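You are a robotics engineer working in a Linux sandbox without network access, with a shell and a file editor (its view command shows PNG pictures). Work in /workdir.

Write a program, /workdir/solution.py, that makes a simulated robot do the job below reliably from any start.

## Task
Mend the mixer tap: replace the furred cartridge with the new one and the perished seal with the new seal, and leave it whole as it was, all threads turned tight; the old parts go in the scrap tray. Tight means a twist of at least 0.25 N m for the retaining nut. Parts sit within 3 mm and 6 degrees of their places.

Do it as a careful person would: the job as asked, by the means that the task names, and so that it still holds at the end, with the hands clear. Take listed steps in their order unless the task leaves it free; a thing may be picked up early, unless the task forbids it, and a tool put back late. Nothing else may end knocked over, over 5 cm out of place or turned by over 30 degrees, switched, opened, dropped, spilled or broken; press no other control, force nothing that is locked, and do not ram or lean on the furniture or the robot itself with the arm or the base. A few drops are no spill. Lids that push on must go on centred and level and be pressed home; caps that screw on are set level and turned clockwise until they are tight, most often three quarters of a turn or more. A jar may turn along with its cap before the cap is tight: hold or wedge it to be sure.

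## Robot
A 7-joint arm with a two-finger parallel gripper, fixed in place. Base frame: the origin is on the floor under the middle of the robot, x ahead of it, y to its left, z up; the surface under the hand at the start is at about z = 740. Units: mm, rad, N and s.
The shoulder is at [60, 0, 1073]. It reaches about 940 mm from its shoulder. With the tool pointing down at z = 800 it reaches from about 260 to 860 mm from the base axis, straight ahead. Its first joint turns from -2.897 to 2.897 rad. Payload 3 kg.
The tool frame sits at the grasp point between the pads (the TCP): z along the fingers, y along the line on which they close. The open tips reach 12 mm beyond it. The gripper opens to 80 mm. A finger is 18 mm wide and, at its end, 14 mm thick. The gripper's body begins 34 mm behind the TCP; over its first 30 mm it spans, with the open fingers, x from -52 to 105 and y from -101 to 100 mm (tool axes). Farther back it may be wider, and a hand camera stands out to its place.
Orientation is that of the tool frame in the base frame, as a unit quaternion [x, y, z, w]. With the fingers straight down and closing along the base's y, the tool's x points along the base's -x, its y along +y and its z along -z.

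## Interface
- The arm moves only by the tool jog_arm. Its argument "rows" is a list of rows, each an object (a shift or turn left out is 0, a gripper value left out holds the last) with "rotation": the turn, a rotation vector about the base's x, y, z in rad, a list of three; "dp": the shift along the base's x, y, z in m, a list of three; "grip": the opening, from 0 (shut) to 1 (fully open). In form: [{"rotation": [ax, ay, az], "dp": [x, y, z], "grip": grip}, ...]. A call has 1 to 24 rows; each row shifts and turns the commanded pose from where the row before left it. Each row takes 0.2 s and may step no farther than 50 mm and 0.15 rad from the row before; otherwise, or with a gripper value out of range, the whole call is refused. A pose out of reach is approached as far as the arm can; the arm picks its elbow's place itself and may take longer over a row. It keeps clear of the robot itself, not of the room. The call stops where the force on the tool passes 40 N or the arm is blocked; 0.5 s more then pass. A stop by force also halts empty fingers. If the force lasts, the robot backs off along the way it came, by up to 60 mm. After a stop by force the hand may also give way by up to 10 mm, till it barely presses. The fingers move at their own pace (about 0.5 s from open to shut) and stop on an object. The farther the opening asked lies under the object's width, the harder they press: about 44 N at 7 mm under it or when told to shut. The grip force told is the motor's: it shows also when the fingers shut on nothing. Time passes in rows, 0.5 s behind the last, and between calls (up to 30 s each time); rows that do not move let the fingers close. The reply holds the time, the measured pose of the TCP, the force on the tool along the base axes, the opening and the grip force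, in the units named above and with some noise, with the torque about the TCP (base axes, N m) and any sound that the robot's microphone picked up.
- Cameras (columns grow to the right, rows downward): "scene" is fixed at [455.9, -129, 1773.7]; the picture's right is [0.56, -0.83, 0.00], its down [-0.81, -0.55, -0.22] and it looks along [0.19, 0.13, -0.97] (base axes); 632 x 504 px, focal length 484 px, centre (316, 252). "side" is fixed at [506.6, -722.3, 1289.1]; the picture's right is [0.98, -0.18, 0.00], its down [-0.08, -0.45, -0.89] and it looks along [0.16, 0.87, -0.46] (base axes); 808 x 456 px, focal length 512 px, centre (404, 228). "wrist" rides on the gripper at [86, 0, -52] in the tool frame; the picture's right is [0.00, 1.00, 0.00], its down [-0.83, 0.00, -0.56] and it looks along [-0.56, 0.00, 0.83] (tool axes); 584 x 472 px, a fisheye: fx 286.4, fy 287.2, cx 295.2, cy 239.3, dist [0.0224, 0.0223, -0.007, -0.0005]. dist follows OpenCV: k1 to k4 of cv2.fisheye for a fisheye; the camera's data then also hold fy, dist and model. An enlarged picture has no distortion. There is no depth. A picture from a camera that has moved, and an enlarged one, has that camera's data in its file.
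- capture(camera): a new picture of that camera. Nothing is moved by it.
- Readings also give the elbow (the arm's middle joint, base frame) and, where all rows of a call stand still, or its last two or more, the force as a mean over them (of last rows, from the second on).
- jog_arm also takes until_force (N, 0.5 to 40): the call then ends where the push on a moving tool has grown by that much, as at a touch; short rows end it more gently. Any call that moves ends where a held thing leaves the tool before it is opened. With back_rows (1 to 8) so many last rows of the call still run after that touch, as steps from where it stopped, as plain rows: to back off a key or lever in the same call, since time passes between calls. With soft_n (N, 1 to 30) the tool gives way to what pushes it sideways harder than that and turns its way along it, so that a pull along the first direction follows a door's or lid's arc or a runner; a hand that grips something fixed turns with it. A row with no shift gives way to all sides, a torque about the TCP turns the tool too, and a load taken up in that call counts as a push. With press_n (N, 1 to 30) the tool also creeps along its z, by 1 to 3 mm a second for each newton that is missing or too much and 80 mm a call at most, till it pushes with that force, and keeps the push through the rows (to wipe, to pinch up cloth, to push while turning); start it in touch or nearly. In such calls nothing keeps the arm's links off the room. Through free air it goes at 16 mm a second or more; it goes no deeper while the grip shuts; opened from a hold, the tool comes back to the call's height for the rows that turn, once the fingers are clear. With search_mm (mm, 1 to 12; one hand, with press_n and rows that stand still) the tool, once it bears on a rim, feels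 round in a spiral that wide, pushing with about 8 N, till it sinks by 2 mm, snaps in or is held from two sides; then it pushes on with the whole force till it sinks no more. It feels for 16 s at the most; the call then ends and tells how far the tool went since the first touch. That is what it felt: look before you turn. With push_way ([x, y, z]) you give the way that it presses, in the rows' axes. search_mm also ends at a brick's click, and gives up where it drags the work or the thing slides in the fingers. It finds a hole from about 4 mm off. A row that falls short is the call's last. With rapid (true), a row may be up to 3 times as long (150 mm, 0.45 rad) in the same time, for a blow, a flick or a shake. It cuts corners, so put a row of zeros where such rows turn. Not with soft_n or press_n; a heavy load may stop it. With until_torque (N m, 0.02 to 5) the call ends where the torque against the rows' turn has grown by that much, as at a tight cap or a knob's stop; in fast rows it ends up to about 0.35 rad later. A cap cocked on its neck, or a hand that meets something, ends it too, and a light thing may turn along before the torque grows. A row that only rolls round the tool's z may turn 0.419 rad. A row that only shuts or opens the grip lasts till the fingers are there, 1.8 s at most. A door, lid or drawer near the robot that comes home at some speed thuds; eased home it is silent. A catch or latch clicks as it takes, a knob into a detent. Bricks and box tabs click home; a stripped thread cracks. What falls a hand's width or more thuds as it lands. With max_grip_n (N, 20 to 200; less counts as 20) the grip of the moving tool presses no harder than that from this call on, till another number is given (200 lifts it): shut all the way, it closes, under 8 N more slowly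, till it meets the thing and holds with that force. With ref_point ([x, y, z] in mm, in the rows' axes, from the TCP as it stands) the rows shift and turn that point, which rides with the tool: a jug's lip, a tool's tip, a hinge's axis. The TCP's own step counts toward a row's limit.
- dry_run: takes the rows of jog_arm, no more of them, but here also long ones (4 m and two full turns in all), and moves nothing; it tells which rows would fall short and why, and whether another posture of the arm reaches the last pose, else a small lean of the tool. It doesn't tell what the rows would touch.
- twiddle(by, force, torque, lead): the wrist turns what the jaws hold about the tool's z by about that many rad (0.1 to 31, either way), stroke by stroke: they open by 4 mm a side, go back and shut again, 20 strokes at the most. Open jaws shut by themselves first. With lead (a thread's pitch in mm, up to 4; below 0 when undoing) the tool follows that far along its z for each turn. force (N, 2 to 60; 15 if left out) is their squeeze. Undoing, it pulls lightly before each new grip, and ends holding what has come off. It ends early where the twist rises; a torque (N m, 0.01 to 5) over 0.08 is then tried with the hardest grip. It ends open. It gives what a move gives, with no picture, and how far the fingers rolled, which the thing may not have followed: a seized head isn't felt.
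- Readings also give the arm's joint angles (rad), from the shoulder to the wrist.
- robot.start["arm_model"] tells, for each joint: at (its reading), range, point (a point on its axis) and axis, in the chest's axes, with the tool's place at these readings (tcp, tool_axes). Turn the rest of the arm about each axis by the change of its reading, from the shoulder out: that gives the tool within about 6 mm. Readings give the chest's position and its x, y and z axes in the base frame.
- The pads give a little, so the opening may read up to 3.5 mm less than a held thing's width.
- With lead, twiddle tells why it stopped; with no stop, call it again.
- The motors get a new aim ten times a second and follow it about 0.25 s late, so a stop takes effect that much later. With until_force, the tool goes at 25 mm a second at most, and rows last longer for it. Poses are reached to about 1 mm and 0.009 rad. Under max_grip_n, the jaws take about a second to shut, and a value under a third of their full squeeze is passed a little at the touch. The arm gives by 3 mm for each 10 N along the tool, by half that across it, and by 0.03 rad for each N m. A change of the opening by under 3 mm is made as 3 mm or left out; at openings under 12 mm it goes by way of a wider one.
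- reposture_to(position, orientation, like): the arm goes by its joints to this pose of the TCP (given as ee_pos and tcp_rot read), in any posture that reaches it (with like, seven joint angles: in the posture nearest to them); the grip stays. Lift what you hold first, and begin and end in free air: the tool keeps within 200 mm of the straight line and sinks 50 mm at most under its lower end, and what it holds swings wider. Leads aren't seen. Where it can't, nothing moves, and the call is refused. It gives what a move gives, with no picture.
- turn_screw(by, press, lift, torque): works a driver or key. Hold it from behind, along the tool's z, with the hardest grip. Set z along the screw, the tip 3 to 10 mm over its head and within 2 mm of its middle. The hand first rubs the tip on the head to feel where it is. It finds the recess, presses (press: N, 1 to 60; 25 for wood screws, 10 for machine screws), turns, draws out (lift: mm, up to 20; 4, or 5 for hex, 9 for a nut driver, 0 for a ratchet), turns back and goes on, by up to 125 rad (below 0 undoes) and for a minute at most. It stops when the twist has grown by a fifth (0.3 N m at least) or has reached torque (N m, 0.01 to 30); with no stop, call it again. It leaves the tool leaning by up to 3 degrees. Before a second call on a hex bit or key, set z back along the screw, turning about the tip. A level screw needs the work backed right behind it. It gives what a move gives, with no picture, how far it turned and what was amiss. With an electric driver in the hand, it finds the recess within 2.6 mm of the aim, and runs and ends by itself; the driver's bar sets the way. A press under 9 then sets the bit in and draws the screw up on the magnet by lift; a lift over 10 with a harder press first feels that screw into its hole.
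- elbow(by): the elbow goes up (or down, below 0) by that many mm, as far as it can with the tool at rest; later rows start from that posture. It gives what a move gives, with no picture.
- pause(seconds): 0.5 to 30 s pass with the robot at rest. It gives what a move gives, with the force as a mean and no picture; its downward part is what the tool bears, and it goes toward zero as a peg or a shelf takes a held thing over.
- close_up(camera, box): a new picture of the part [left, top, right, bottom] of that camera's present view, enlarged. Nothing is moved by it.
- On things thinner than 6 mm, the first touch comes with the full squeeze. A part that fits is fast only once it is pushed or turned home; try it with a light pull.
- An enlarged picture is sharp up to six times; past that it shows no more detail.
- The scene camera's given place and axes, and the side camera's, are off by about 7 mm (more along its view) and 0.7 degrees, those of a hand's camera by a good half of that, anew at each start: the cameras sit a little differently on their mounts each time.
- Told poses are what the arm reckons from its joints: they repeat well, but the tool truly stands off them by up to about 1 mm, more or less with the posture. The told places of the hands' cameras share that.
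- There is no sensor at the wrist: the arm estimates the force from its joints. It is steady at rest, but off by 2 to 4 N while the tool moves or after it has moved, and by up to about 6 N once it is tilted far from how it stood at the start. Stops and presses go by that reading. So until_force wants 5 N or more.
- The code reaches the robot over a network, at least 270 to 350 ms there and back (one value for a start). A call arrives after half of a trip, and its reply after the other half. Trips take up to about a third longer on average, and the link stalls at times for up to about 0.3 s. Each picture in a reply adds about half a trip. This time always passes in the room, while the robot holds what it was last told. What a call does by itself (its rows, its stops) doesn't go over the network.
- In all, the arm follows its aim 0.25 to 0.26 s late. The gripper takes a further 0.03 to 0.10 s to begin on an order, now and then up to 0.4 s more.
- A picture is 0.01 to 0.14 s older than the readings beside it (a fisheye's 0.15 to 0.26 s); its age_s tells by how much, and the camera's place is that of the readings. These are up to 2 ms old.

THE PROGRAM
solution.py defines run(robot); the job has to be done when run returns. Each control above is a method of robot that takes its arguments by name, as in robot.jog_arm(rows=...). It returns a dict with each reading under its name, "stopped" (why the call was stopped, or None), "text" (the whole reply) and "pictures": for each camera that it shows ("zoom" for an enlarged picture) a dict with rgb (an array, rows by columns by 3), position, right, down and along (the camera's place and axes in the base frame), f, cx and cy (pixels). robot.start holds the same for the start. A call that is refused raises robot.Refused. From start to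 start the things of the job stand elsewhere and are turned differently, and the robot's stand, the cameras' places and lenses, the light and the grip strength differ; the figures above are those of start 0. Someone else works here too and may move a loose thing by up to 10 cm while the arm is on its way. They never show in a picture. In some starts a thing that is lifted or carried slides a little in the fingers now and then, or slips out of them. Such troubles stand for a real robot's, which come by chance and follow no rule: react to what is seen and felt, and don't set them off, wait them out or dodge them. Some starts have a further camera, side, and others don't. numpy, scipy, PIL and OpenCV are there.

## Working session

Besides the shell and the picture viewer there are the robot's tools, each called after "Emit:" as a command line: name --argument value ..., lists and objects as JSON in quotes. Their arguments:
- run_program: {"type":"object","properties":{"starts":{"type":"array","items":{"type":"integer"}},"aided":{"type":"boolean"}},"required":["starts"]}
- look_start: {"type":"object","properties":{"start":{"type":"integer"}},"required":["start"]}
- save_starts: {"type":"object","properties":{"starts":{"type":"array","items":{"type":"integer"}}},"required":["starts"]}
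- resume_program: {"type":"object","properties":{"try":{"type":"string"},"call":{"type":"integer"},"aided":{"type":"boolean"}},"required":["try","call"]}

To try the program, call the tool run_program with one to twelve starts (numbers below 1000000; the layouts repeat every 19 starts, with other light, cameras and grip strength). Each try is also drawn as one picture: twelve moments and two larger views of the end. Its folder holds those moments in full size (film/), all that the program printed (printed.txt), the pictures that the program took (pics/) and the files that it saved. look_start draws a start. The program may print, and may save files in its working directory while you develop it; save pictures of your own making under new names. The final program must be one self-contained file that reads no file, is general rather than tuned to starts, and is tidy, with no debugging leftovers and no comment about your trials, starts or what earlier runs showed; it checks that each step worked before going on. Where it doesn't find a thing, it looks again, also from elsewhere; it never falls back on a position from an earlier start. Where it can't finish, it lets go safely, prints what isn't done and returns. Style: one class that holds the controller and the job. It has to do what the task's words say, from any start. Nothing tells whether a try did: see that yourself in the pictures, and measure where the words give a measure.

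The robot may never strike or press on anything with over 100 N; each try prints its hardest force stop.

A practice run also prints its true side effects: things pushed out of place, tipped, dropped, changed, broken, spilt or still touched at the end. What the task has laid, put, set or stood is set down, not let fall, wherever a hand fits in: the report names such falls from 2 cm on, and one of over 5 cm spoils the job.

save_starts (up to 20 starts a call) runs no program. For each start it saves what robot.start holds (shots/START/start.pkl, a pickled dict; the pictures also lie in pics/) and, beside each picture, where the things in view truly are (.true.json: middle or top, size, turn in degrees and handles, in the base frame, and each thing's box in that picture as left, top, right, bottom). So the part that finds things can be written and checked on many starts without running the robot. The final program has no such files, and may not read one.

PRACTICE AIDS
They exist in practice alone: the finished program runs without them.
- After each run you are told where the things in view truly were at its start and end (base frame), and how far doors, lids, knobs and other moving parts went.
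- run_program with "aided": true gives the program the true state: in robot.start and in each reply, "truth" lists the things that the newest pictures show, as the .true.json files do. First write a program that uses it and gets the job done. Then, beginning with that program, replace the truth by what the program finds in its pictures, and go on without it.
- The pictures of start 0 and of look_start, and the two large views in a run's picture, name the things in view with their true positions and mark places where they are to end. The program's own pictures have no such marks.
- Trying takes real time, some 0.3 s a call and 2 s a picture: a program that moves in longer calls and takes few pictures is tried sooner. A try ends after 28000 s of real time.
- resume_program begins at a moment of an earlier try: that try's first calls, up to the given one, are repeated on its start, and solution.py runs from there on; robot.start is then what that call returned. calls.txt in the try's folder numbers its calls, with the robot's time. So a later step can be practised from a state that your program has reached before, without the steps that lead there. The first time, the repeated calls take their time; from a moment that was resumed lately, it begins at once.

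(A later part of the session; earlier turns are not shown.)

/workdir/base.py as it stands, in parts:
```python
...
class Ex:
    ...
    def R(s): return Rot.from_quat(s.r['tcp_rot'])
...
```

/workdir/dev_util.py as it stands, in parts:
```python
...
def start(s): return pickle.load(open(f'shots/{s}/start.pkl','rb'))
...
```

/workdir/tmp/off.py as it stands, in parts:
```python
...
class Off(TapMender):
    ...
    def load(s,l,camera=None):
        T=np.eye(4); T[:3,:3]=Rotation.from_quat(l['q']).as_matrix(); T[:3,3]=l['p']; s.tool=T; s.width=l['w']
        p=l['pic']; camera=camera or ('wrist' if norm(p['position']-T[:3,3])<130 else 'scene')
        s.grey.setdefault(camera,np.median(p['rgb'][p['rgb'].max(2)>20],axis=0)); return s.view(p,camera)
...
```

View /workdir/start0/pics/000_side.png

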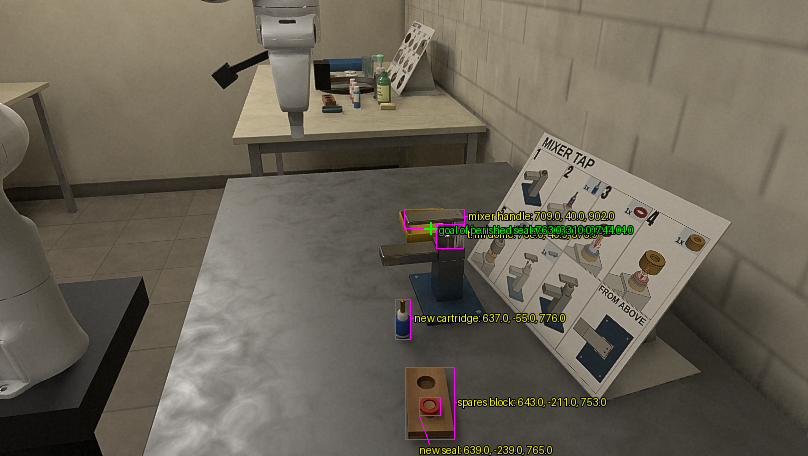

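```bash
cd /workdir && ls runs/002_start0/pics runs/003_start0/pics | head -60; cat step.py; cat solution.py | tail -30
```

```text
runs/002_start0/pics:
000_scene.json
000_scene.png
000_side.json
000_side.png
000_wrist.json
000_wrist.png
001_zoom.json
001_zoom.png
002_zoom.json
002_zoom.png
003_zoom.json
003_zoom.png
004_zoom.json
004_zoom.png
005_zoom.json
005_zoom.png
006_zoom.json
006_zoom.png
007_zoom.json
007_zoom.png

runs/003_start0/pics:
000_scene.json
000_scene.png
000_side.json
000_side.png
000_wrist.json
000_wrist.png
002_wrist.json
002_wrist.png
004_wrist.json
004_wrist.png
005_zoom.json
005_zoom.png
009_wrist.json
009_wrist.png
010_zoom.json
010_zoom.png
023_wrist.json
023_wrist.png
024_zoom.json
024_zoom.png
025_side.json
025_side.png
import pickle, copy
def grid(*r, d=6): return np.stack(np.meshgrid(*[np.linspace(a,b,int(abs(b-a)/d)+2) for a,b in r]),-1).reshape(-1,3)
def hand(w):
    f=np.r_[grid((-9,9),(w/2,w/2+14),(-8,12)),grid((-10,10),(w/2,w/2+26),(-34,-10))]
    return np.r_[f,f*[1,-1,1],grid((-24,24),(-102,102),(-60,-34),d=8),grid((-32,32),(-102,102),(-100,-60),d=10),grid((-52,-20),(-22,22),(-100,-38)),grid((68,105),(-16,16),(-72,-34)),grid((20,85),(-6,6),(-100,-55))]
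def sdf(P,c,yaw,half):
    q=np.abs(Rot.from_euler('z',-yaw).apply(P-c))-half
def run(robot):
    log=[]
    try: job(robot,log)
    finally: pickle.dump(log,open('log.pkl','wb'))
def job(robot,log):
    e = Ex(robot)
    def rec(tag,p):
        log.append(dict(tag=tag,pic=p,p=e.p,q=e.r['tcp_rot'],w=e.r['gripper_width'],j=e.r['joint angles'],truth=copy.deepcopy(e.truth)))
    def cap(tag,c='wrist'): rec(tag,e.cap(c))
    def zoom(tag,P,h): rec(tag,e.zoom('wrist',P,h))
    T=lambda n: np.array(e.truth[n].get('centre') or e.truth[n]['top'])
    if 'trim dome' not in e.truth: cap('x','side')
    A = T('trim dome')[:2]; Y=np.radians(e.truth['trim dome']['yaw']+90)
    u=np.array([np.cos(Y),np.sin(Y)]); v=np.array([-u[1],u[0]])
    e.move([*(u*300),1100], down(Y)); cap('scene','scene')
    e.move([*(A-u*130),1100]); cap('over')
    for d,z,yw,ln in [(30,1010,0,0),(0,950,0,0),(0,965,-1.5,0),(0,965,1.5,0),(10,965,0,.4),(10,965,0,-.3)]:
        e.move([*(A-u*d),z], down(Y+yw,ln)); cap('cal')
    e.move([*A,965],down(Y))
    def clear(P):
        d=[sdf(P,[*A,800],Y,[25,25,70]),sdf(P,[*(A-u*73),845],Y,[50,23,13]),sdf(P,[*A,740],Y,[55,80,8])]
        if 'tap leaflet' in e.truth:
            t=e.truth['tap leaflet']; a=np.radians(t['yaw']+90)
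            L=Rot.from_euler('z',-a).apply(P-[*t['centre'][:2],740])
            d.append(np.maximum(np.abs(L[:,1])-210,(-(L[:,0]+96)*.84+L[:,2]*.54)))
        return np.min(d)
    spots=[]
    for a,b in [(210,130),(210,0),(210,-110),(290,60),(290,-60),(290,180),(290,-180),(210,240)]:
        s=A-u*a+v*b
        if all(np.linalg.norm(s-u*k-T(n)[:2])>r for k in (0,70) for n,r in (('new cartridge',125),('new seal',110),('scrap',130))): spots.append(s)
    def lift(n,top):
        try: e.move([*e.c[:2],top],step=20); return True
        except AssertionError: lost(n); return False
    def lost(n):
        print('SLIP',n,e.p); e.call('pause',seconds=2); e.grip(70); cap('lost '+n); cap('lost '+n,'scene'); print('LANDED',e.truth[n])
    def pick(n,dz,w,top,yaw=None,lean=0):
        yaw=Y if yaw is None else yaw
        for i in range(4):
            def G():
                t=e.truth[n]; P=T(n)+[0,0,dz]; R=down(yaw,lean)
                if n=='mixer handle':
                    assert t['tilt']<16,'tipped'
                    R=down(np.radians(t['yaw']+90),np.radians(t['tilt'])); P=T(n)+R.apply([-29,0,-5])
                else: assert t['tilt']<8,'tipped'
                return P,R
            P,R=G()
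            e.move([*e.c[:2],max(950,e.c[2])]); e.move([*P[:2],e.c[2]],R,grip=w)
            if P[2]<800:
                e.move([*P[:2],875 if n=='new cartridge' else 830]); cap('look '+n)
                P2,R=G()
                if np.linalg.norm(P2-P)>3: print('MOVED',n,P,P2); continue
            else: cap('look '+n)
            e.move(P-R.apply([0,0,30]),R); e.move(P,step=10,until_force=10); e.grip(0)
            if e.r['gripper_width']<5: print('MISSED',n); e.grip(w); e.move(e.c+[0,0,80]); cap('missed'); continue
            if n=='retaining nut' and 860<P[2]<877:
                for k in range(3):
                    r=e.call('twiddle',by=-25,force=40,lead=-1.5); e.sync()
                    if 'come off' in r['text']: break
                e.move(e.c+[0,0,14],step=5)
                j=e.r['joint angles'][6]; e.move(R=Rot.from_euler('z',j/2)*e.cR); e.move(R=down(Y))
            elif P[2]>850: e.move(e.c+[0,0,12],step=3)
            if lift(n,top): return
        assert 0,'no pick'
    def carry(n,dz,w,top,xy,R=None,**k):
        for i in range(3):
            pick(n,dz,w,top,**k)
            try: e.move([*xy,top],R or down(Y)); break
            except AssertionError: lost(n)
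        cap('held '+n); print('HELD',n,np.round(e.R.inv().apply(T(n)-e.p),1),e.truth[n]['tilt'])
    def put(n,z,w):
        e.move([*e.c[:2],z+14]); e.move([*e.c[:2],z-6],step=4,until_force=6); e.grip(w); e.move(e.c+[0,0,70]); cap('put '+n)
    rng=np.random.default_rng(int(abs(e.robot.start['ee_pos'][0])*10))
    def drop(n,dz,w,top,xy,**k):
        try: pick(n,dz,w,top,**k)
        except AssertionError: return
        d=np.r_[xy-e.c[:2],0]; N=int(np.linalg.norm(d)/20)+1; k=int(rng.uniform(.45,.85)*N)
        rows=[dict(dp=list(d/N/1000)) for i in range(N)]; rows[k]['grip']=(e.r['gripper_width']+10)/80
        p0=e.c+d*(k+1)/N
        r=e.call('jog_arm',rows=rows); e.sync(); e.call('pause',seconds=4); cap('lost '+n); cap('lost '+n,'scene')
        out.append((n,p0))
    out=[]
    def side(a,b): return A-u*a+v*b
    drop('mixer handle',0,60,935,side(260,160))
    drop('trim dome',4,70,935,side(260,-100))
    drop('retaining nut',6,60,932,side(330,40))
    drop('perished seal',10,42,925,side(150,250))
    drop('furred cartridge',14,40,930,side(60,250))
    e.move([*(u*300),1100], down(Y),grip=80); cap('scene3','scene')
    for n,p0 in out:
        P=T(n)
        if not 330<np.linalg.norm(P[:2])<800 or P[2]<730: continue
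        z=930 if np.linalg.norm(P[:2]-side(60,0))<200 else 840
        e.move([*P[:2],950],down(Y)); cap('far '+n)
        for yw in (0,1.5):
            e.move([*P[:2],z],down(Y+yw)); cap('near '+n); zoom('zoom '+n,P,70 if 'handle' in n else 45)
        e.move([*P[:2],950])
    for n,p0 in out: print('DROP',n,np.round(p0[:2]-A),T(n)-[*A,740],e.truth[n]['tilt'],e.truth[n]['foot_top_z'])
        return s.call('close_up', camera=c, box=[int(u - h), int(v - h), int(u + h), int(v + h)])['pictures']['zoom']
    def show(s, *names):
        for k, t in s.truth.items():
            if not names or any(n in k for n in names): print('   ', *t.values())

def project(cam, P):
    d = np.atleast_2d(np.array(P, float)) - cam['position']
    x, y, z = d @ cam['right'], d @ cam['down'], d @ cam['along']
    if cam.get('model') == 'fisheye':
        r = np.hypot(x, y) + 1e-9; th = np.arctan2(r, z); k = cam['dist']
        g = th * (1 + k[0] * th**2 + k[1] * th**4 + k[2] * th**6 + k[3] * th**8) / r
    else: g = 1 / z
    return np.c_[cam['cx'] + cam['f'] * x * g, cam['cy'] + cam.get('fy', cam['f']) * y * g]

def run(robot):
    e=Ex(robot)
    e.move([420,40,880],down(1.57),grip=40)
    for l in (0,.45,.7,1.0,-.6,-.85,-1.1):
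        e.move([420,40,850]); r=e.move(R=down(1.57,l))
        low=max(15,105*np.sin(l)-34*np.cos(l),-52*np.sin(l)-34*np.cos(l))
        e.move([420,40,740+low+8]); F0=e.r['contact_force']
        r=e.move([420,40,740+low-25],step=2,until_force=6)
        print(l,round(low,1),(e.p-[420,40,740]).round(1),F0,r['contact_force'],r['joint angles'],(r['stopped'] or '')[:12],'reach' in r['text'])
    e.move([420,40,850]); e.move(R=down(0))
    rng=np.random.default_rng(0)
    for k in range(5):
        g=np.array([600,150,900])+rng.uniform(-40,40,3); e.move(g); o=[]
        for i in range(4):
            err=g-e.p; o.append(err.round(1).tolist()); e.move(e.c+err)
        print(o,np.degrees((e.R*down(0).inv()).as_rotvec()).round(1))
```

```bash
cd /workdir && grep -v '^capture' runs/015_start2/printed.txt | cut -c1-200 | tail -90; python3 -c "
import pickle
s=pickle.load(open('shots/0/start.pkl','rb'))
print(s.keys()); print(s['text']); print(s['arm_model']); print({k:{a:b for a,b in v.items() if a!='rgb'} for k,v in s['pictures'].items()})"
```

```text
jog_arm t 33.2 [788.0, 89.7, 965.6] [-0.3, -0.1, -0.0] j7 0.162 F [-0.4, -0.2, 0.5] T [0.01, -0.1, -0.07] w 80.0 ff 0.1
jog_arm t 34.2 [788.0, 89.8, 965.3] [-0.3, -0.1, -0.0] j7 0.162 F [-0.6, -0.3, -0.1] T [0.0, -0.13, -0.06] w 80.0 ff 0.1 mean force: [-0.61, -0.32, -0.09]
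jog_arm t 35.5 [788.0, 89.8, 965.2] [-0.3, -0.1, -0.0] j7 0.162 F [-0.6, -0.3, -0.1] T [0.02, -0.13, -0.03] w 60.0 ff 0.0 mean force: [-0.62, -0.32, -0.1]
jog_arm t 37.0 [788.6, 90.4, 937.7] [-0.2, -0.1, -0.1] j7 0.176 F [-0.6, -0.2, 0.4] T [0.02, -0.09, -0.04] w 60.0 ff 0.1
jog_arm t 39.0 [787.9, 90.0, 907.2] [-0.3, 0.0, -0.0] j7 0.18 F [-0.4, -0.6, 0.2] T [0.07, 0.09, -0.15] w 60.0 ff 0.0
jog_arm t 40.7 [787.7, 88.6, 907.3] [-0.2, -0.1, 0.2] j7 0.175 F [-0.5, -3.4, -0.3] T [0.15, 0.02, -0.29] w 38.4 ff 36.5 mean force: [-0.72, -2.52, -0.02]
jog_arm t 42.3 [788.0, 89.5, 918.5] [0.2, -0.1, -0.1] j7 0.171 F [-0.3, -3.5, -1.9] T [0.04, -0.07, -0.04] w 38.4 ff 35.6 heard: pop
jog_arm t 43.3 [787.8, 90.5, 934.6] [0.2, -0.1, 0.0] j7 0.169 F [-1.5, -0.7, -0.8] T [0.25, -0.2, -0.07] w 38.4 ff 35.8
jog_arm t 45.5 [578.1, 220.3, 934.8] [-0.1, -13.0, -0.0] j7 0.614 F [-0.6, -0.7, -0.9] T [-0.04, -0.09, 0.16] w 38.4 ff 36.2
HELD mixer handle [28.8  0.6  4.4] 13
jog_arm t 47.9 [578.9, 220.4, 772.1] [-0.1, -13.0, -0.0] j7 0.829 F [-0.7, -1.4, -0.2] T [0.03, -0.07, 0.0] w 38.4 ff 36.3
jog_arm t 49.8 [578.0, 220.3, 758.0] [-0.1, -12.9, -0.0] j7 0.84 F [-0.7, -0.3, 1.8] T [-0.13, 0.01, -0.05] w 38.4 ff 36.6 stopped in row 5: the force on the tool changed by as much as was aske
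jog_arm t 51.4 [578.0, 220.3, 758.0] [-0.1, -12.9, -0.0] j7 0.84 F [-0.5, 0.0, 1.0] T [-0.1, 0.04, -0.06] w 60.4 ff 0.1 mean force: [-0.54, -0.09, 1.07]
jog_arm t 52.9 [578.2, 219.4, 828.2] [-0.1, -12.9, -0.0] j7 0.761 F [-1.0, -0.2, -0.6] T [0.04, -0.07, -0.11] w 60.4 ff 0.1
jog_arm t 55.0 [577.9, 220.5, 950.2] [-0.1, -12.9, 0.1] j7 0.592 F [-0.5, -0.9, 0.2] T [0.05, 0.06, 0.11] w 60.4 ff 0.0
jog_arm t 57.2 [788.6, 89.4, 950.5] [0.2, -0.2, 0.0] j7 0.155 F [0.0, 1.3, -0.7] T [-0.09, -0.1, -0.2] w 70.4 ff 0.1
jog_arm t 58.9 [788.1, 89.9, 906.9] [0.2, -0.5, -0.1] j7 0.161 F [-0.8, -0.3, -0.4] T [-0.04, 0.07, -0.11] w 70.4 ff 0.1
jog_arm t 60.9 [788.3, 89.9, 877.1] [0.2, -0.3, -0.1] j7 0.162 F [-0.9, 0.6, 1.0] T [-0.11, -0.03, -0.18] w 70.4 ff 0.0
jog_arm t 62.5 [788.2, 90.1, 877.2] [0.1, -0.3, -0.2] j7 0.164 F [0.3, 0.3, -0.3] T [0.09, -0.07, -0.03] w 46.4 ff 35.8 mean force: [-0.15, -0.23, 0.4] heard: pop
jog_arm t 64.1 [788.2, 90.3, 889.3] [0.1, -0.3, -0.1] j7 0.164 F [-1.4, -0.5, -1.0] T [-0.01, -0.09, -0.11] w 46.4 ff 36.4
jog_arm t 65.6 [787.4, 90.2, 934.8] [0.1, -0.3, -0.2] j7 0.161 F [-1.1, 0.2, -0.3] T [-0.1, -0.23, -0.13] w 46.4 ff 36.2
jog_arm t 67.8 [578.0, 89.9, 935.3] [0.1, -0.3, -0.1] j7 0.192 F [-0.7, -0.2, -0.3] T [0.04, -0.11, -0.16] w 46.0 ff 34.9
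HELD trim dome [0.  1.1 5.3] 0
jog_arm t 70.0 [578.6, 89.7, 773.4] [0.1, -0.3, -0.2] j7 0.253 F [-0.3, -0.2, -0.2] T [0.09, 0.12, -0.2] w 46.0 ff 33.9
jog_arm t 72.0 [578.4, 90.3, 759.5] [0.1, -0.3, -0.2] j7 0.257 F [-0.1, 0.0, 1.1] T [0.05, -0.06, 0.02] w 46.0 ff 34.6 stopped in row 5: the force on the tool changed by as much as was aske
jog_arm t 73.5 [578.5, 90.3, 759.5] [0.1, -0.3, -0.2] j7 0.257 F [0.0, -0.2, 0.5] T [0.03, -0.06, 0.01] w 70.0 ff 0.1 mean force: [0.08, -0.17, 0.56]
jog_arm t 74.8 [577.8, 90.5, 829.6] [0.1, -0.5, -0.1] j7 0.232 F [-0.3, 0.4, -1.8] T [-0.06, -0.08, -0.12] w 70.0 ff 0.0
jog_arm t 76.9 [577.4, 90.3, 949.7] [0.1, -0.3, -0.1] j7 0.187 F [-0.5, 0.8, -0.8] T [-0.18, -0.14, -0.04] w 70.0 ff 0.0
jog_arm t 79.1 [787.1, 89.6, 949.3] [0.2, 0.3, 0.2] j7 0.148 F [-0.1, -0.7, -0.4] T [0.05, -0.16, -0.01] w 60.0 ff 0.0
jog_arm t 80.8 [787.8, 89.7, 905.7] [0.2, 0.3, 0.2] j7 0.15 F [0.0, 0.5, -0.6] T [0.12, -0.01, -0.22] w 60.0 ff 0.1
jog_arm t 82.9 [788.0, 89.5, 876.4] [0.2, 0.3, 0.3] j7 0.152 F [-0.7, -0.1, 0.0] T [-0.13, -0.14, -0.1] w 60.0 ff 0.0
jog_arm t 84.5 [788.1, 88.6, 875.5] [0.1, 0.3, 0.3] j7 0.15 F [-0.7, -2.7, 1.3] T [-0.04, 0.15, -0.04] w 38.4 ff 36.3 mean force: [0.07, -1.57, 0.44]
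twiddle t 150.0 [788.2, 89.6, 879.0] [-139.6, -0.4, -0.7] j7 -3.437 F [-1.3, -0.4, -0.3] T [-0.13, -0.2, -0.18] w 58.4 ff 0.1 mean force: [-1.36, -0.37, -0.25] fingers rolled: -16.406 strokes: 6
twiddle t 168.0 [787.2, 88.6, 884.4] [-139.8, -0.4, -0.8] j7 -3.437 F [-0.4, 0.0, -1.0] T [0.01, -0.03, -0.04] w 38.4 ff 35.6 fingers rolled: -3.142 strokes: 2 stopped: it has come off its thread and 
jog_arm t 169.4 [786.9, 88.5, 898.7] [-139.8, -0.3, -0.9] j7 -3.442 F [0.0, -0.3, -0.4] T [0.03, -0.08, -0.06] w 38.4 ff 35.5
jog_arm t 172.9 [787.2, 88.6, 898.8] [122.0, 0.9, -0.2] j7 -1.859 F [-0.2, 0.6, -0.4] T [-0.03, -0.11, -0.16] w 37.2 ff 32.4
jog_arm t 177.0 [787.4, 88.7, 898.9] [0.1, -0.0, -0.2] j7 0.117 F [-1.4, 0.4, -0.5] T [0.09, -0.04, -0.08] w 37.2 ff 32.5
jog_arm t 178.2 [787.5, 89.2, 932.3] [0.2, 0.1, -0.2] j7 0.117 F [0.5, -0.9, -0.5] T [0.11, -0.04, 0.04] w 37.2 ff 32.9
jog_arm t 180.4 [577.6, -20.0, 932.2] [0.2, -0.0, -0.2] j7 -0.045 F [-0.3, 1.0, -0.2] T [-0.04, -0.18, 0.06] w 37.2 ff 32.8
HELD retaining nut [-0.4  1.   5.2] 1
jog_arm t 182.8 [578.0, -19.2, 770.4] [0.2, -0.1, -0.2] j7 -0.07 F [-0.7, 0.2, -0.8] T [-0.06, -0.15, 0.03] w 37.2 ff 32.6
jog_arm t 184.8 [577.4, -19.5, 755.0] [0.2, -0.0, -0.2] j7 -0.072 F [-0.3, 0.1, 1.5] T [-0.05, 0.04, -0.08] w 37.2 ff 32.5 stopped in row 5: the force on the tool changed by as much as was aske
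jog_arm t 186.4 [577.4, -19.5, 755.0] [0.2, -0.0, -0.2] j7 -0.072 F [0.0, -0.3, 0.4] T [-0.02, 0.02, -0.06] w 60.4 ff 0.1 mean force: [-0.03, -0.23, 0.42]
jog_arm t 187.6 [577.0, -19.9, 824.9] [0.2, -0.0, -0.2] j7 -0.061 F [0.1, 0.9, -0.3] T [-0.06, -0.04, -0.2] w 60.4 ff 0.0
jog_arm t 189.8 [577.4, -20.1, 949.7] [0.2, -0.0, -0.2] j7 -0.044 F [-0.4, -0.2, -0.9] T [0.05, -0.01, -0.16] w 60.4 ff 0.0
jog_arm t 191.8 [788.3, 89.6, 950.5] [0.1, 0.0, 0.2] j7 0.119 F [0.2, 0.3, -0.7] T [0.0, -0.06, -0.12] w 42.4 ff 0.0
jog_arm t 193.4 [788.4, 89.3, 912.4] [0.1, -0.1, 0.3] j7 0.117 F [-1.1, 0.8, -0.4] T [-0.06, -0.11, -0.01] w 42.4 ff 0.1
jog_arm t 195.4 [788.7, 89.5, 882.1] [0.1, -0.1, 0.3] j7 0.117 F [-0.3, 0.4, 0.2] T [-0.01, 0.17, 0.11] w 42.4 ff 0.0
jog_arm t 197.0 [788.7, 89.4, 882.4] [-0.2, -0.1, 0.3] j7 0.122 F [-0.6, 0.5, 0.1] T [-0.14, 0.09, 0.05] w 26.4 ff 35.8 mean force: [-0.47, 0.44, 0.16]
jog_arm t 198.6 [788.5, 89.3, 893.9] [-0.2, -0.1, 0.3] j7 0.122 F [0.3, 0.2, -0.9] T [-0.09, 0.03, -0.15] w 26.4 ff 36.2
jog_arm t 199.9 [788.1, 89.2, 924.2] [-0.2, -0.0, 0.2] j7 0.124 F [0.3, 0.3, -0.2] T [-0.07, 0.02, -0.09] w 26.4 ff 36.1
jog_arm t 202.1 [780.5, 335.8, 924.7] [4.7, -0.1, 0.3] j7 0.367 F [-0.7, 0.2, -0.9] T [-0.03, -0.12, -0.22] w 26.4 ff 36.1
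HELD perished seal [1.4 1.3 8.7] 4
jog_arm t 204.2 [780.7, 335.9, 771.2] [4.7, -0.2, 0.5] j7 0.365 F [-0.1, 0.8, 0.9] T [-0.26, -0.05, -0.01] w 26.4 ff 35.9
jog_arm t 206.1 [779.8, 336.0, 755.9] [4.7, -0.1, 0.3] j7 0.363 F [0.1, -0.1, 1.0] T [0.01, 0.0, -0.05] w 26.4 ff 35.4 stopped in row 5: the force on the tool changed by as much as was aske
jog_arm t 207.5 [779.8, 336.0, 755.9] [4.7, -0.1, 0.3] j7 0.363 F [0.3, 0.1, 0.4] T [0.02, 0.0, -0.02] w 34.4 ff 0.1 mean force: [0.27, 0.05, 0.4]
jog_arm t 208.8 [780.2, 335.7, 825.3] [4.7, -0.1, 0.5] j7 0.367 F [0.3, 0.2, 0.4] T [0.04, 0.14, -0.22] w 34.4 ff 0.0
jog_arm t 210.9 [779.4, 336.0, 948.3] [4.7, 0.1, 0.3] j7 0.365 F [0.5, -0.6, -2.7] T [0.11, 0.18, -0.02] w 34.4 ff 0.1
jog_arm t 213.1 [788.6, 91.5, 949.7] [0.3, -0.1, -0.1] j7 0.12 F [-0.5, 0.3, -0.8] T [-0.07, -0.04, -0.01] w 40.4 ff 0.0
jog_arm t 214.8 [787.8, 90.9, 913.9] [0.2, -0.0, -0.3] j7 0.122 F [0.3, 1.1, 0.0] T [-0.09, -0.04, -0.21] w 40.4 ff 0.0
jog_arm t 216.8 [788.3, 91.0, 883.9] [0.2, -0.0, -0.3] j7 0.122 F [-0.1, 0.5, 0.2] T [-0.18, -0.1, -0.12] w 40.4 ff 0.0
jog_arm t 218.4 [788.1, 89.9, 884.2] [0.3, -0.0, -0.3] j7 0.122 F [0.5, -2.3, 0.3] T [-0.04, 0.11, -0.09] w 15.6 ff 35.8 mean force: [0.4, -1.58, 0.31]
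jog_arm t 220.1 [788.2, 90.1, 895.8] [0.3, -0.1, -0.5] j7 0.124 F [0.6, -2.6, -2.3] T [-0.02, -0.1, 0.02] w 15.6 ff 36.6
jog_arm t 221.3 [787.8, 91.2, 928.9] [0.3, -0.0, -0.3] j7 0.122 F [0.0, 0.3, -1.1] T [-0.05, 0.03, -0.01] w 15.6 ff 36.1
jog_arm t 223.2 [780.9, 264.3, 929.4] [2.9, 0.2, -0.2] j7 0.316 F [0.3, -0.5, 0.6] T [0.2, 0.06, -0.06] w 0.0 ff 25.4 heard: thud stopped in row 5: the held thing left the tool; the commanded pose is 
SLIP furred cartridge [780.9 264.3 929.4]
pause t 226.0 [780.8, 264.6, 929.4] [3.0, 0.2, -0.2] j7 0.314 F [-0.4, -0.2, 0.1] T [0.04, -0.12, -0.07] w 0.0 ff 25.5 mean force: [-0.36, -0.26, 0.05]
jog_arm t 227.8 [780.8, 264.6, 929.4] [3.0, 0.2, -0.2] j7 0.314 F [-0.3, -0.3, 0.1] T [0.04, -0.12, -0.08] w 69.6 ff 0.0 mean force: [-0.36, -0.27, 0.09]
LANDED {'name': 'furred cartridge', 'centre': [763.0, 384.0, 756.0], 'size': [25.0, 25.0, 72.0], 'yaw': 47.0, 'tilt': 90, 'foot_top_z': [739.0, 774.0]}
Traceback (most recent call last):
  File "solution.py", line 76, in run
    try: job(robot,log)
         ~~~^^^^^^^^^^^
  File "solution.py", line 151, in job
    carry('furred cartridge',14,40,930,*tray(-28)); put('furred cartridge',794,36)
    ~~~~~^^^^^^^^^^^^^^^^^^^^^^^^^^^^^^^^^^^^^^^^^
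  File "solution.py", line 139, in carry
    pick(n,dz,w,top,**k)
    ~~~~^^^^^^^^^^^^^^^^
  File "solution.py", line 119, in pick
    P,R=G()
        ~^^
  File "solution.py", line 117, in G
    else: assert t['tilt']<8,'tipped'
                 ^^^^^^^^^^^
AssertionError: tipped
dict_keys(['stopped', 'text', 'clock', 'ee_pos', 'tcp_rot', 'contact_force', 'torque', 'gripper_width', 'finger_force', 'joint angles', 'elbow', 'chest position', 'chest axes', 'pictures', 'arm_model'])
clock: 0.0
ee_pos: [493.5, 34.9, 1090.2]
tcp_rot: [0.0, 1.0, 0.0, 0.0]
contact_force: [0.0, 0.0, 0.0]
torque: [0.0, 0.0, 0.0]
gripper_width: 80.0
finger_force: 0.1
joint angles: [0.077, -0.356, 0.003, 2.398, 0.002, 1.1, 0.079]
elbow: [27.0, -2.2, 1398.1]
chest position: [-0.1, -0.1, 1072.9]
chest axes: [[1.0, -0.0002, 0.0], [0.0002, 1.0, 0.0], [0.0, 0.0, 1.0]]
{'at': [0.07679, -0.35605, 0.00367, 2.39808, 0.00175, 1.09938, 0.07906], 'range': [[-2.86234, 2.86234], [-1.72788, 1.72788], [-2.86234, 2.86234], [0.10472, 3.03687], [-2.86234, 2.86234], [-0.57596, 3.12414], [-3.64774, 2.07694]], 'point': [[60.0, 0.0, 0.0], [60.0, 0.0, 0.0], [-49.8, -8.5, 296.2], [27.3, -2.2, 324.9], [405.6, 28.1, 224.1], [405.6, 28.1, 224.1], [493.4, 35.1, 117.1]], 'axis': [[0.0, 0.0, 1.0], [-0.0768, 0.997, 0.0], [-0.3475, -0.0268, 0.9373], [-0.0802, 0.9968, -0.0013], [0.8881, 0.0709, -0.4541], [-0.0794, 0.9968, 0.0003], [0.0, 0.0003, -1.0]], 'slides': [False, False, False, False, False, False, False], 'tcp': [493.4, 35.1, 17.1], 'tool_axes': [[-1.0, -0.0004, 0.0], [-0.0004, 1.0, 0.0003], [0.0, 0.0003, -1.0]]}
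{'scene': {'position': array([ 455.9, -129. , 1773.7]), 'right': array([ 0.5593, -0.829 ,  0.    ]), 'down': array([-0.8078, -0.545 , -0.2246]), 'along': array([ 0.1862,  0.1256, -0.9745]), 'f': 483.7, 'cx': 316.0, 'cy': 252.0, 'age_s': 0.058}, 'wrist': {'position': array([ 406.4,   34.3, 1142.3]), 'right': array([-3.e-04,  1.e+00,  5.e-04]), 'down': array([ 0.8278, -0.    ,  0.561 ]), 'along': array([ 5.610e-01,  5.000e-04, -8.278e-01]), 'f': 286.4, 'cx': 295.2, 'cy': 239.3, 'fy': 287.2, 'dist': array([ 0.0224,  0.0223, -0.007 , -0.0005]), 'model': 'fisheye', 'age_s': 0.208}, 'side': {'position': array([ 506.6, -722.3, 1289.1]), 'right': array([ 0.983 , -0.1837,  0.    ]), 'down': array([-0.0838, -0.4482, -0.89  ]), 'along': array([ 0.1635,  0.8748, -0.456 ]), 'f': 511.8, 'cx': 404.0, 'cy': 228.0, 'age_s': 0.042}}
```

```bash
cd /workdir && grep -h -E "^(FIT|SEARCH|PRESS|SLIP|MOVED|LANDED)" runs/01[2-5]*/printed.txt | cut -c1-150; grep -h -B3 -A4 "^PRESS" runs/01[2-5]*/printed.txt | cut -c1-230 | head -40; python3 - <<'E'
import pickle,numpy as np
from scipy.spatial.transform import Rotation as R
for s in range(19):
    d=pickle.load(open(f'shots/{s}/start.pkl','rb')); print(s,d['ee_pos'],d['tcp_rot'],d['chest position'],list(d['pictures']))
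L=pickle.load(open('runs/015_start2/log.pkl','rb'))
print(np.array([R.from_quat(l['q']).inv().apply(l['pic']['position']-l['p']) for l in L if 'dist' in l['pic']]).round(1).T)
E
```

```text
SLIP new cartridge [670.6 -44.7 930. ]
LANDED {'name': 'new cartridge', 'centre': [585.0, -38.0, 753.0], 'size': [25.0, 25.0, 72.0], 'yaw': -147.0, 'tilt': 90, 'foot_top_z': [736.0, 769.0]}
FIT new cartridge -0.2999999999999545
FIT new seal -0.10000000000002274
FIT retaining nut 0.7999999999999545
FIT trim dome 1.7000000000000455
PRESS trim dome -0.20000000000004547 True
FIT mixer handle -1.1000000000000227
PRESS mixer handle -2.8999999999999773 True
SLIP furred cartridge [780.9 264.3 929.4]
LANDED {'name': 'furred cartridge', 'centre': [763.0, 384.0, 756.0], 'size': [25.0, 25.0, 72.0], 'yaw': 47.0, 'tilt': 90, 'foot_top_z': [739.0, 774.0]
FIT new cartridge -0.20000000000004547
SLIP new seal [736.5  40.  924.8]
LANDED {'name': 'new seal', 'centre': [697.0, -118.0, 743.0], 'size': [28.0, 28.0, 5.0], 'yaw': 4.0, 'tilt': 180, 'foot_top_z': [740.0, 745.0]}
jog_arm t 455.4 [738.7, 139.7, 878.7] [-0.2, 0.1, 0.0] j7 0.229 F [0.2, 0.5, -1.0] T [-0.2, 0.08, 0.07] w 46.5 ff 35.2 stopped in row 16: the force on the tool changed by as much as was ask
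FIT trim dome 1.7000000000000455
jog_arm t 458.2 [739.3, 139.8, 876.8] [-0.2, -0.5, 0.1] j7 0.23 F [-11.1, -1.4, 25.9] T [-0.25, 0.01, -0.04] w 46.5 ff 35.2 mean force: [-10.6, -1.63, 22.65] heard: snap
PRESS trim dome -0.20000000000004547 True
jog_arm t 460.6 [739.3, 139.7, 875.9] [-0.2, -0.6, -0.0] j7 0.232 F [0.0, 0.6, -1.2] T [-0.2, -0.15, 0.06] w 69.5 ff 0.0 mean force: [-0.09, 0.54, -1.06]
jog_arm t 461.9 [738.4, 140.2, 933.9] [-0.2, 0.1, -0.2] j7 0.229 F [-0.1, -0.8, -1.9] T [0.11, -0.04, 0.05] w 69.5 ff 0.1
jog_arm t 462.9 [737.6, 139.7, 919.5] [0.3, 0.6, 0.1] j7 0.216 F [-0.6, -1.2, -1.9] T [0.07, -0.08, 0.01] w 69.5 ff 0.0
    trim dome [738.0, 140.0, 873.0] [47.0, 47.0, 29.0] -90.0 0 [858.0, 887.0]
--
jog_arm t 482.9 [733.0, 140.0, 905.9] [-0.3, -0.2, -0.0] j7 0.23 F [-0.4, -0.3, -1.1] T [-0.01, 0.01, 0.08] w 38.4 ff 34.9 stopped in row 9: the force on the tool changed by as much as was aske
FIT mixer handle -1.1000000000000227
jog_arm t 485.7 [733.5, 140.0, 904.1] [-0.3, -0.6, 0.1] j7 0.232 F [-13.9, -2.7, 25.7] T [-0.01, -0.27, -0.14] w 38.4 ff 35.4 mean force: [-11.27, -2.3, 21.89] heard: snap
PRESS mixer handle -2.8999999999999773 True
jog_arm t 488.6 [733.5, 139.9, 904.1] [-0.5, -0.6, 0.1] j7 0.232 F [-0.6, 0.2, -2.0] T [-0.1, -0.23, -0.1] w 69.5 ff 0.0 mean force: [-0.64, 0.22, -1.98]
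jog_arm t 489.8 [733.1, 139.7, 933.2] [0.0, 0.0, -0.2] j7 0.225 F [0.5, -0.2, -1.2] T [-0.11, 0.01, -0.2] w 69.5 ff 0.1
jog_arm t 490.8 [737.2, 139.8, 933.5] [0.0, 0.5, -0.1] j7 0.22 F [-0.3, 0.0, -1.6] T [-0.14, -0.14, -0.1] w 69.5 ff 0.1
    mixer handle [709.0, 140.0, 902.0] [39.0, 98.0, 22.0] -91.0 0 [891.0, 913.0]
0 [493.5, 34.9, 1090.2] [0.0, 1.0, 0.0, 0.0] [-0.1, -0.1, 1072.9] ['scene', 'wrist', 'side']
1 [416.0, 19.1, 1071.7] [0.001, 1.0, 0.0, -0.001] [-0.0, -0.1, 1072.9] ['scene', 'wrist', 'side']
2 [398.1, -33.7, 1072.7] [0.001, 1.0, 0.001, -0.001] [-0.0, -0.2, 1073.0] ['scene', 'wrist', 'side']
3 [444.6, 179.6, 1132.3] [0.0, 1.0, 0.0, 0.0] [0.2, -0.1, 1072.9] ['scene', 'wrist', 'side']
4 [505.1, -20.0, 1109.2] [0.0, 1.0, 0.0, 0.0] [0.1, 0.1, 1073.0] ['scene', 'wrist', 'side']
5 [412.2, -165.5, 1144.6] [-0.001, 1.0, 0.0, 0.0] [-0.1, 0.0, 1073.1] ['scene', 'wrist', 'side']
6 [375.3, 51.2, 1176.6] [0.001, 1.0, 0.001, 0.002] [0.0, 0.0, 1072.9] ['scene', 'wrist', 'side']
7 [476.1, -180.1, 1143.9] [-0.001, 1.0, -0.001, 0.0] [0.1, 0.2, 1072.8] ['scene', 'wrist', 'side']
8 [357.6, -151.9, 1128.2] [0.0, 1.0, 0.0, 0.0] [-0.1, 0.0, 1073.1] ['scene', 'wrist', 'side']
9 [264.1, 350.9, 1174.0] [0.0, 1.0, 0.0, 0.0] [0.2, 0.0, 1073.0] ['scene', 'wrist', 'side']
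10 [392.4, 118.0, 1174.9] [0.0, 1.0, 0.0, 0.0] [-0.1, 0.0, 1073.0] ['scene', 'wrist', 'side']
11 [353.0, 138.1, 1162.0] [0.0, 1.0, -0.001, 0.001] [0.1, -0.0, 1073.0] ['scene', 'wrist', 'side']
12 [488.4, 11.9, 1125.1] [0.0, 1.0, 0.0, 0.0] [-0.1, 0.0, 1073.0] ['scene', 'wrist', 'side']
13 [528.1, 55.5, 1131.8] [0.0, 1.0, 0.0, 0.0] [-0.2, 0.1, 1072.8] ['scene', 'wrist', 'side']
14 [387.5, -121.0, 1079.6] [0.0, 1.0, 0.0, 0.0] [0.1, -0.1, 1073.0] ['scene', 'wrist', 'side']
15 [304.8, 440.6, 1129.2] [-0.001, 1.0, 0.0, 0.0] [0.1, 0.2, 1072.9] ['scene', 'wrist', 'side']
16 [428.4, 34.1, 1078.8] [0.0, 1.0, 0.0, 0.0] [-0.0, -0.1, 1072.9] ['scene', 'wrist', 'side']
17 [353.9, 331.8, 1085.3] [0.0, 1.0, 0.0, 0.0] [0.1, -0.1, 1073.0] ['scene', 'wrist', 'side']
18 [382.0, 406.3, 1069.4] [0.002, 1.0, 0.0, 0.001] [0.1, -0.1, 1073.1] ['scene', 'wrist', 'side']
[[ 86.7  86.   85.7  86.9  85.5  86.6  85.6  85.9  85.8  85.9  85.4  86.2
   86.7  85.7  85.8  86.2  85.7  84.7  86.1  85.9  86.   85.8  86.1]
 [  0.6   0.9   0.8   0.2   0.1  -0.8  -0.8   0.6   0.9   1.    0.9   1.4
    0.9   0.8   0.8   1.    1.    0.9   0.6   0.6   1.1   0.4   0.9]
 [-52.  -51.9 -51.1 -52.4 -52.  -52.  -52.3 -51.8 -52.6 -52.1 -52.2 -52.1
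  -51.5 -51.8 -52.2 -52.4 -51.8 -52.5 -51.5 -51.9 -52.4 -52.2 -52.1]]
```

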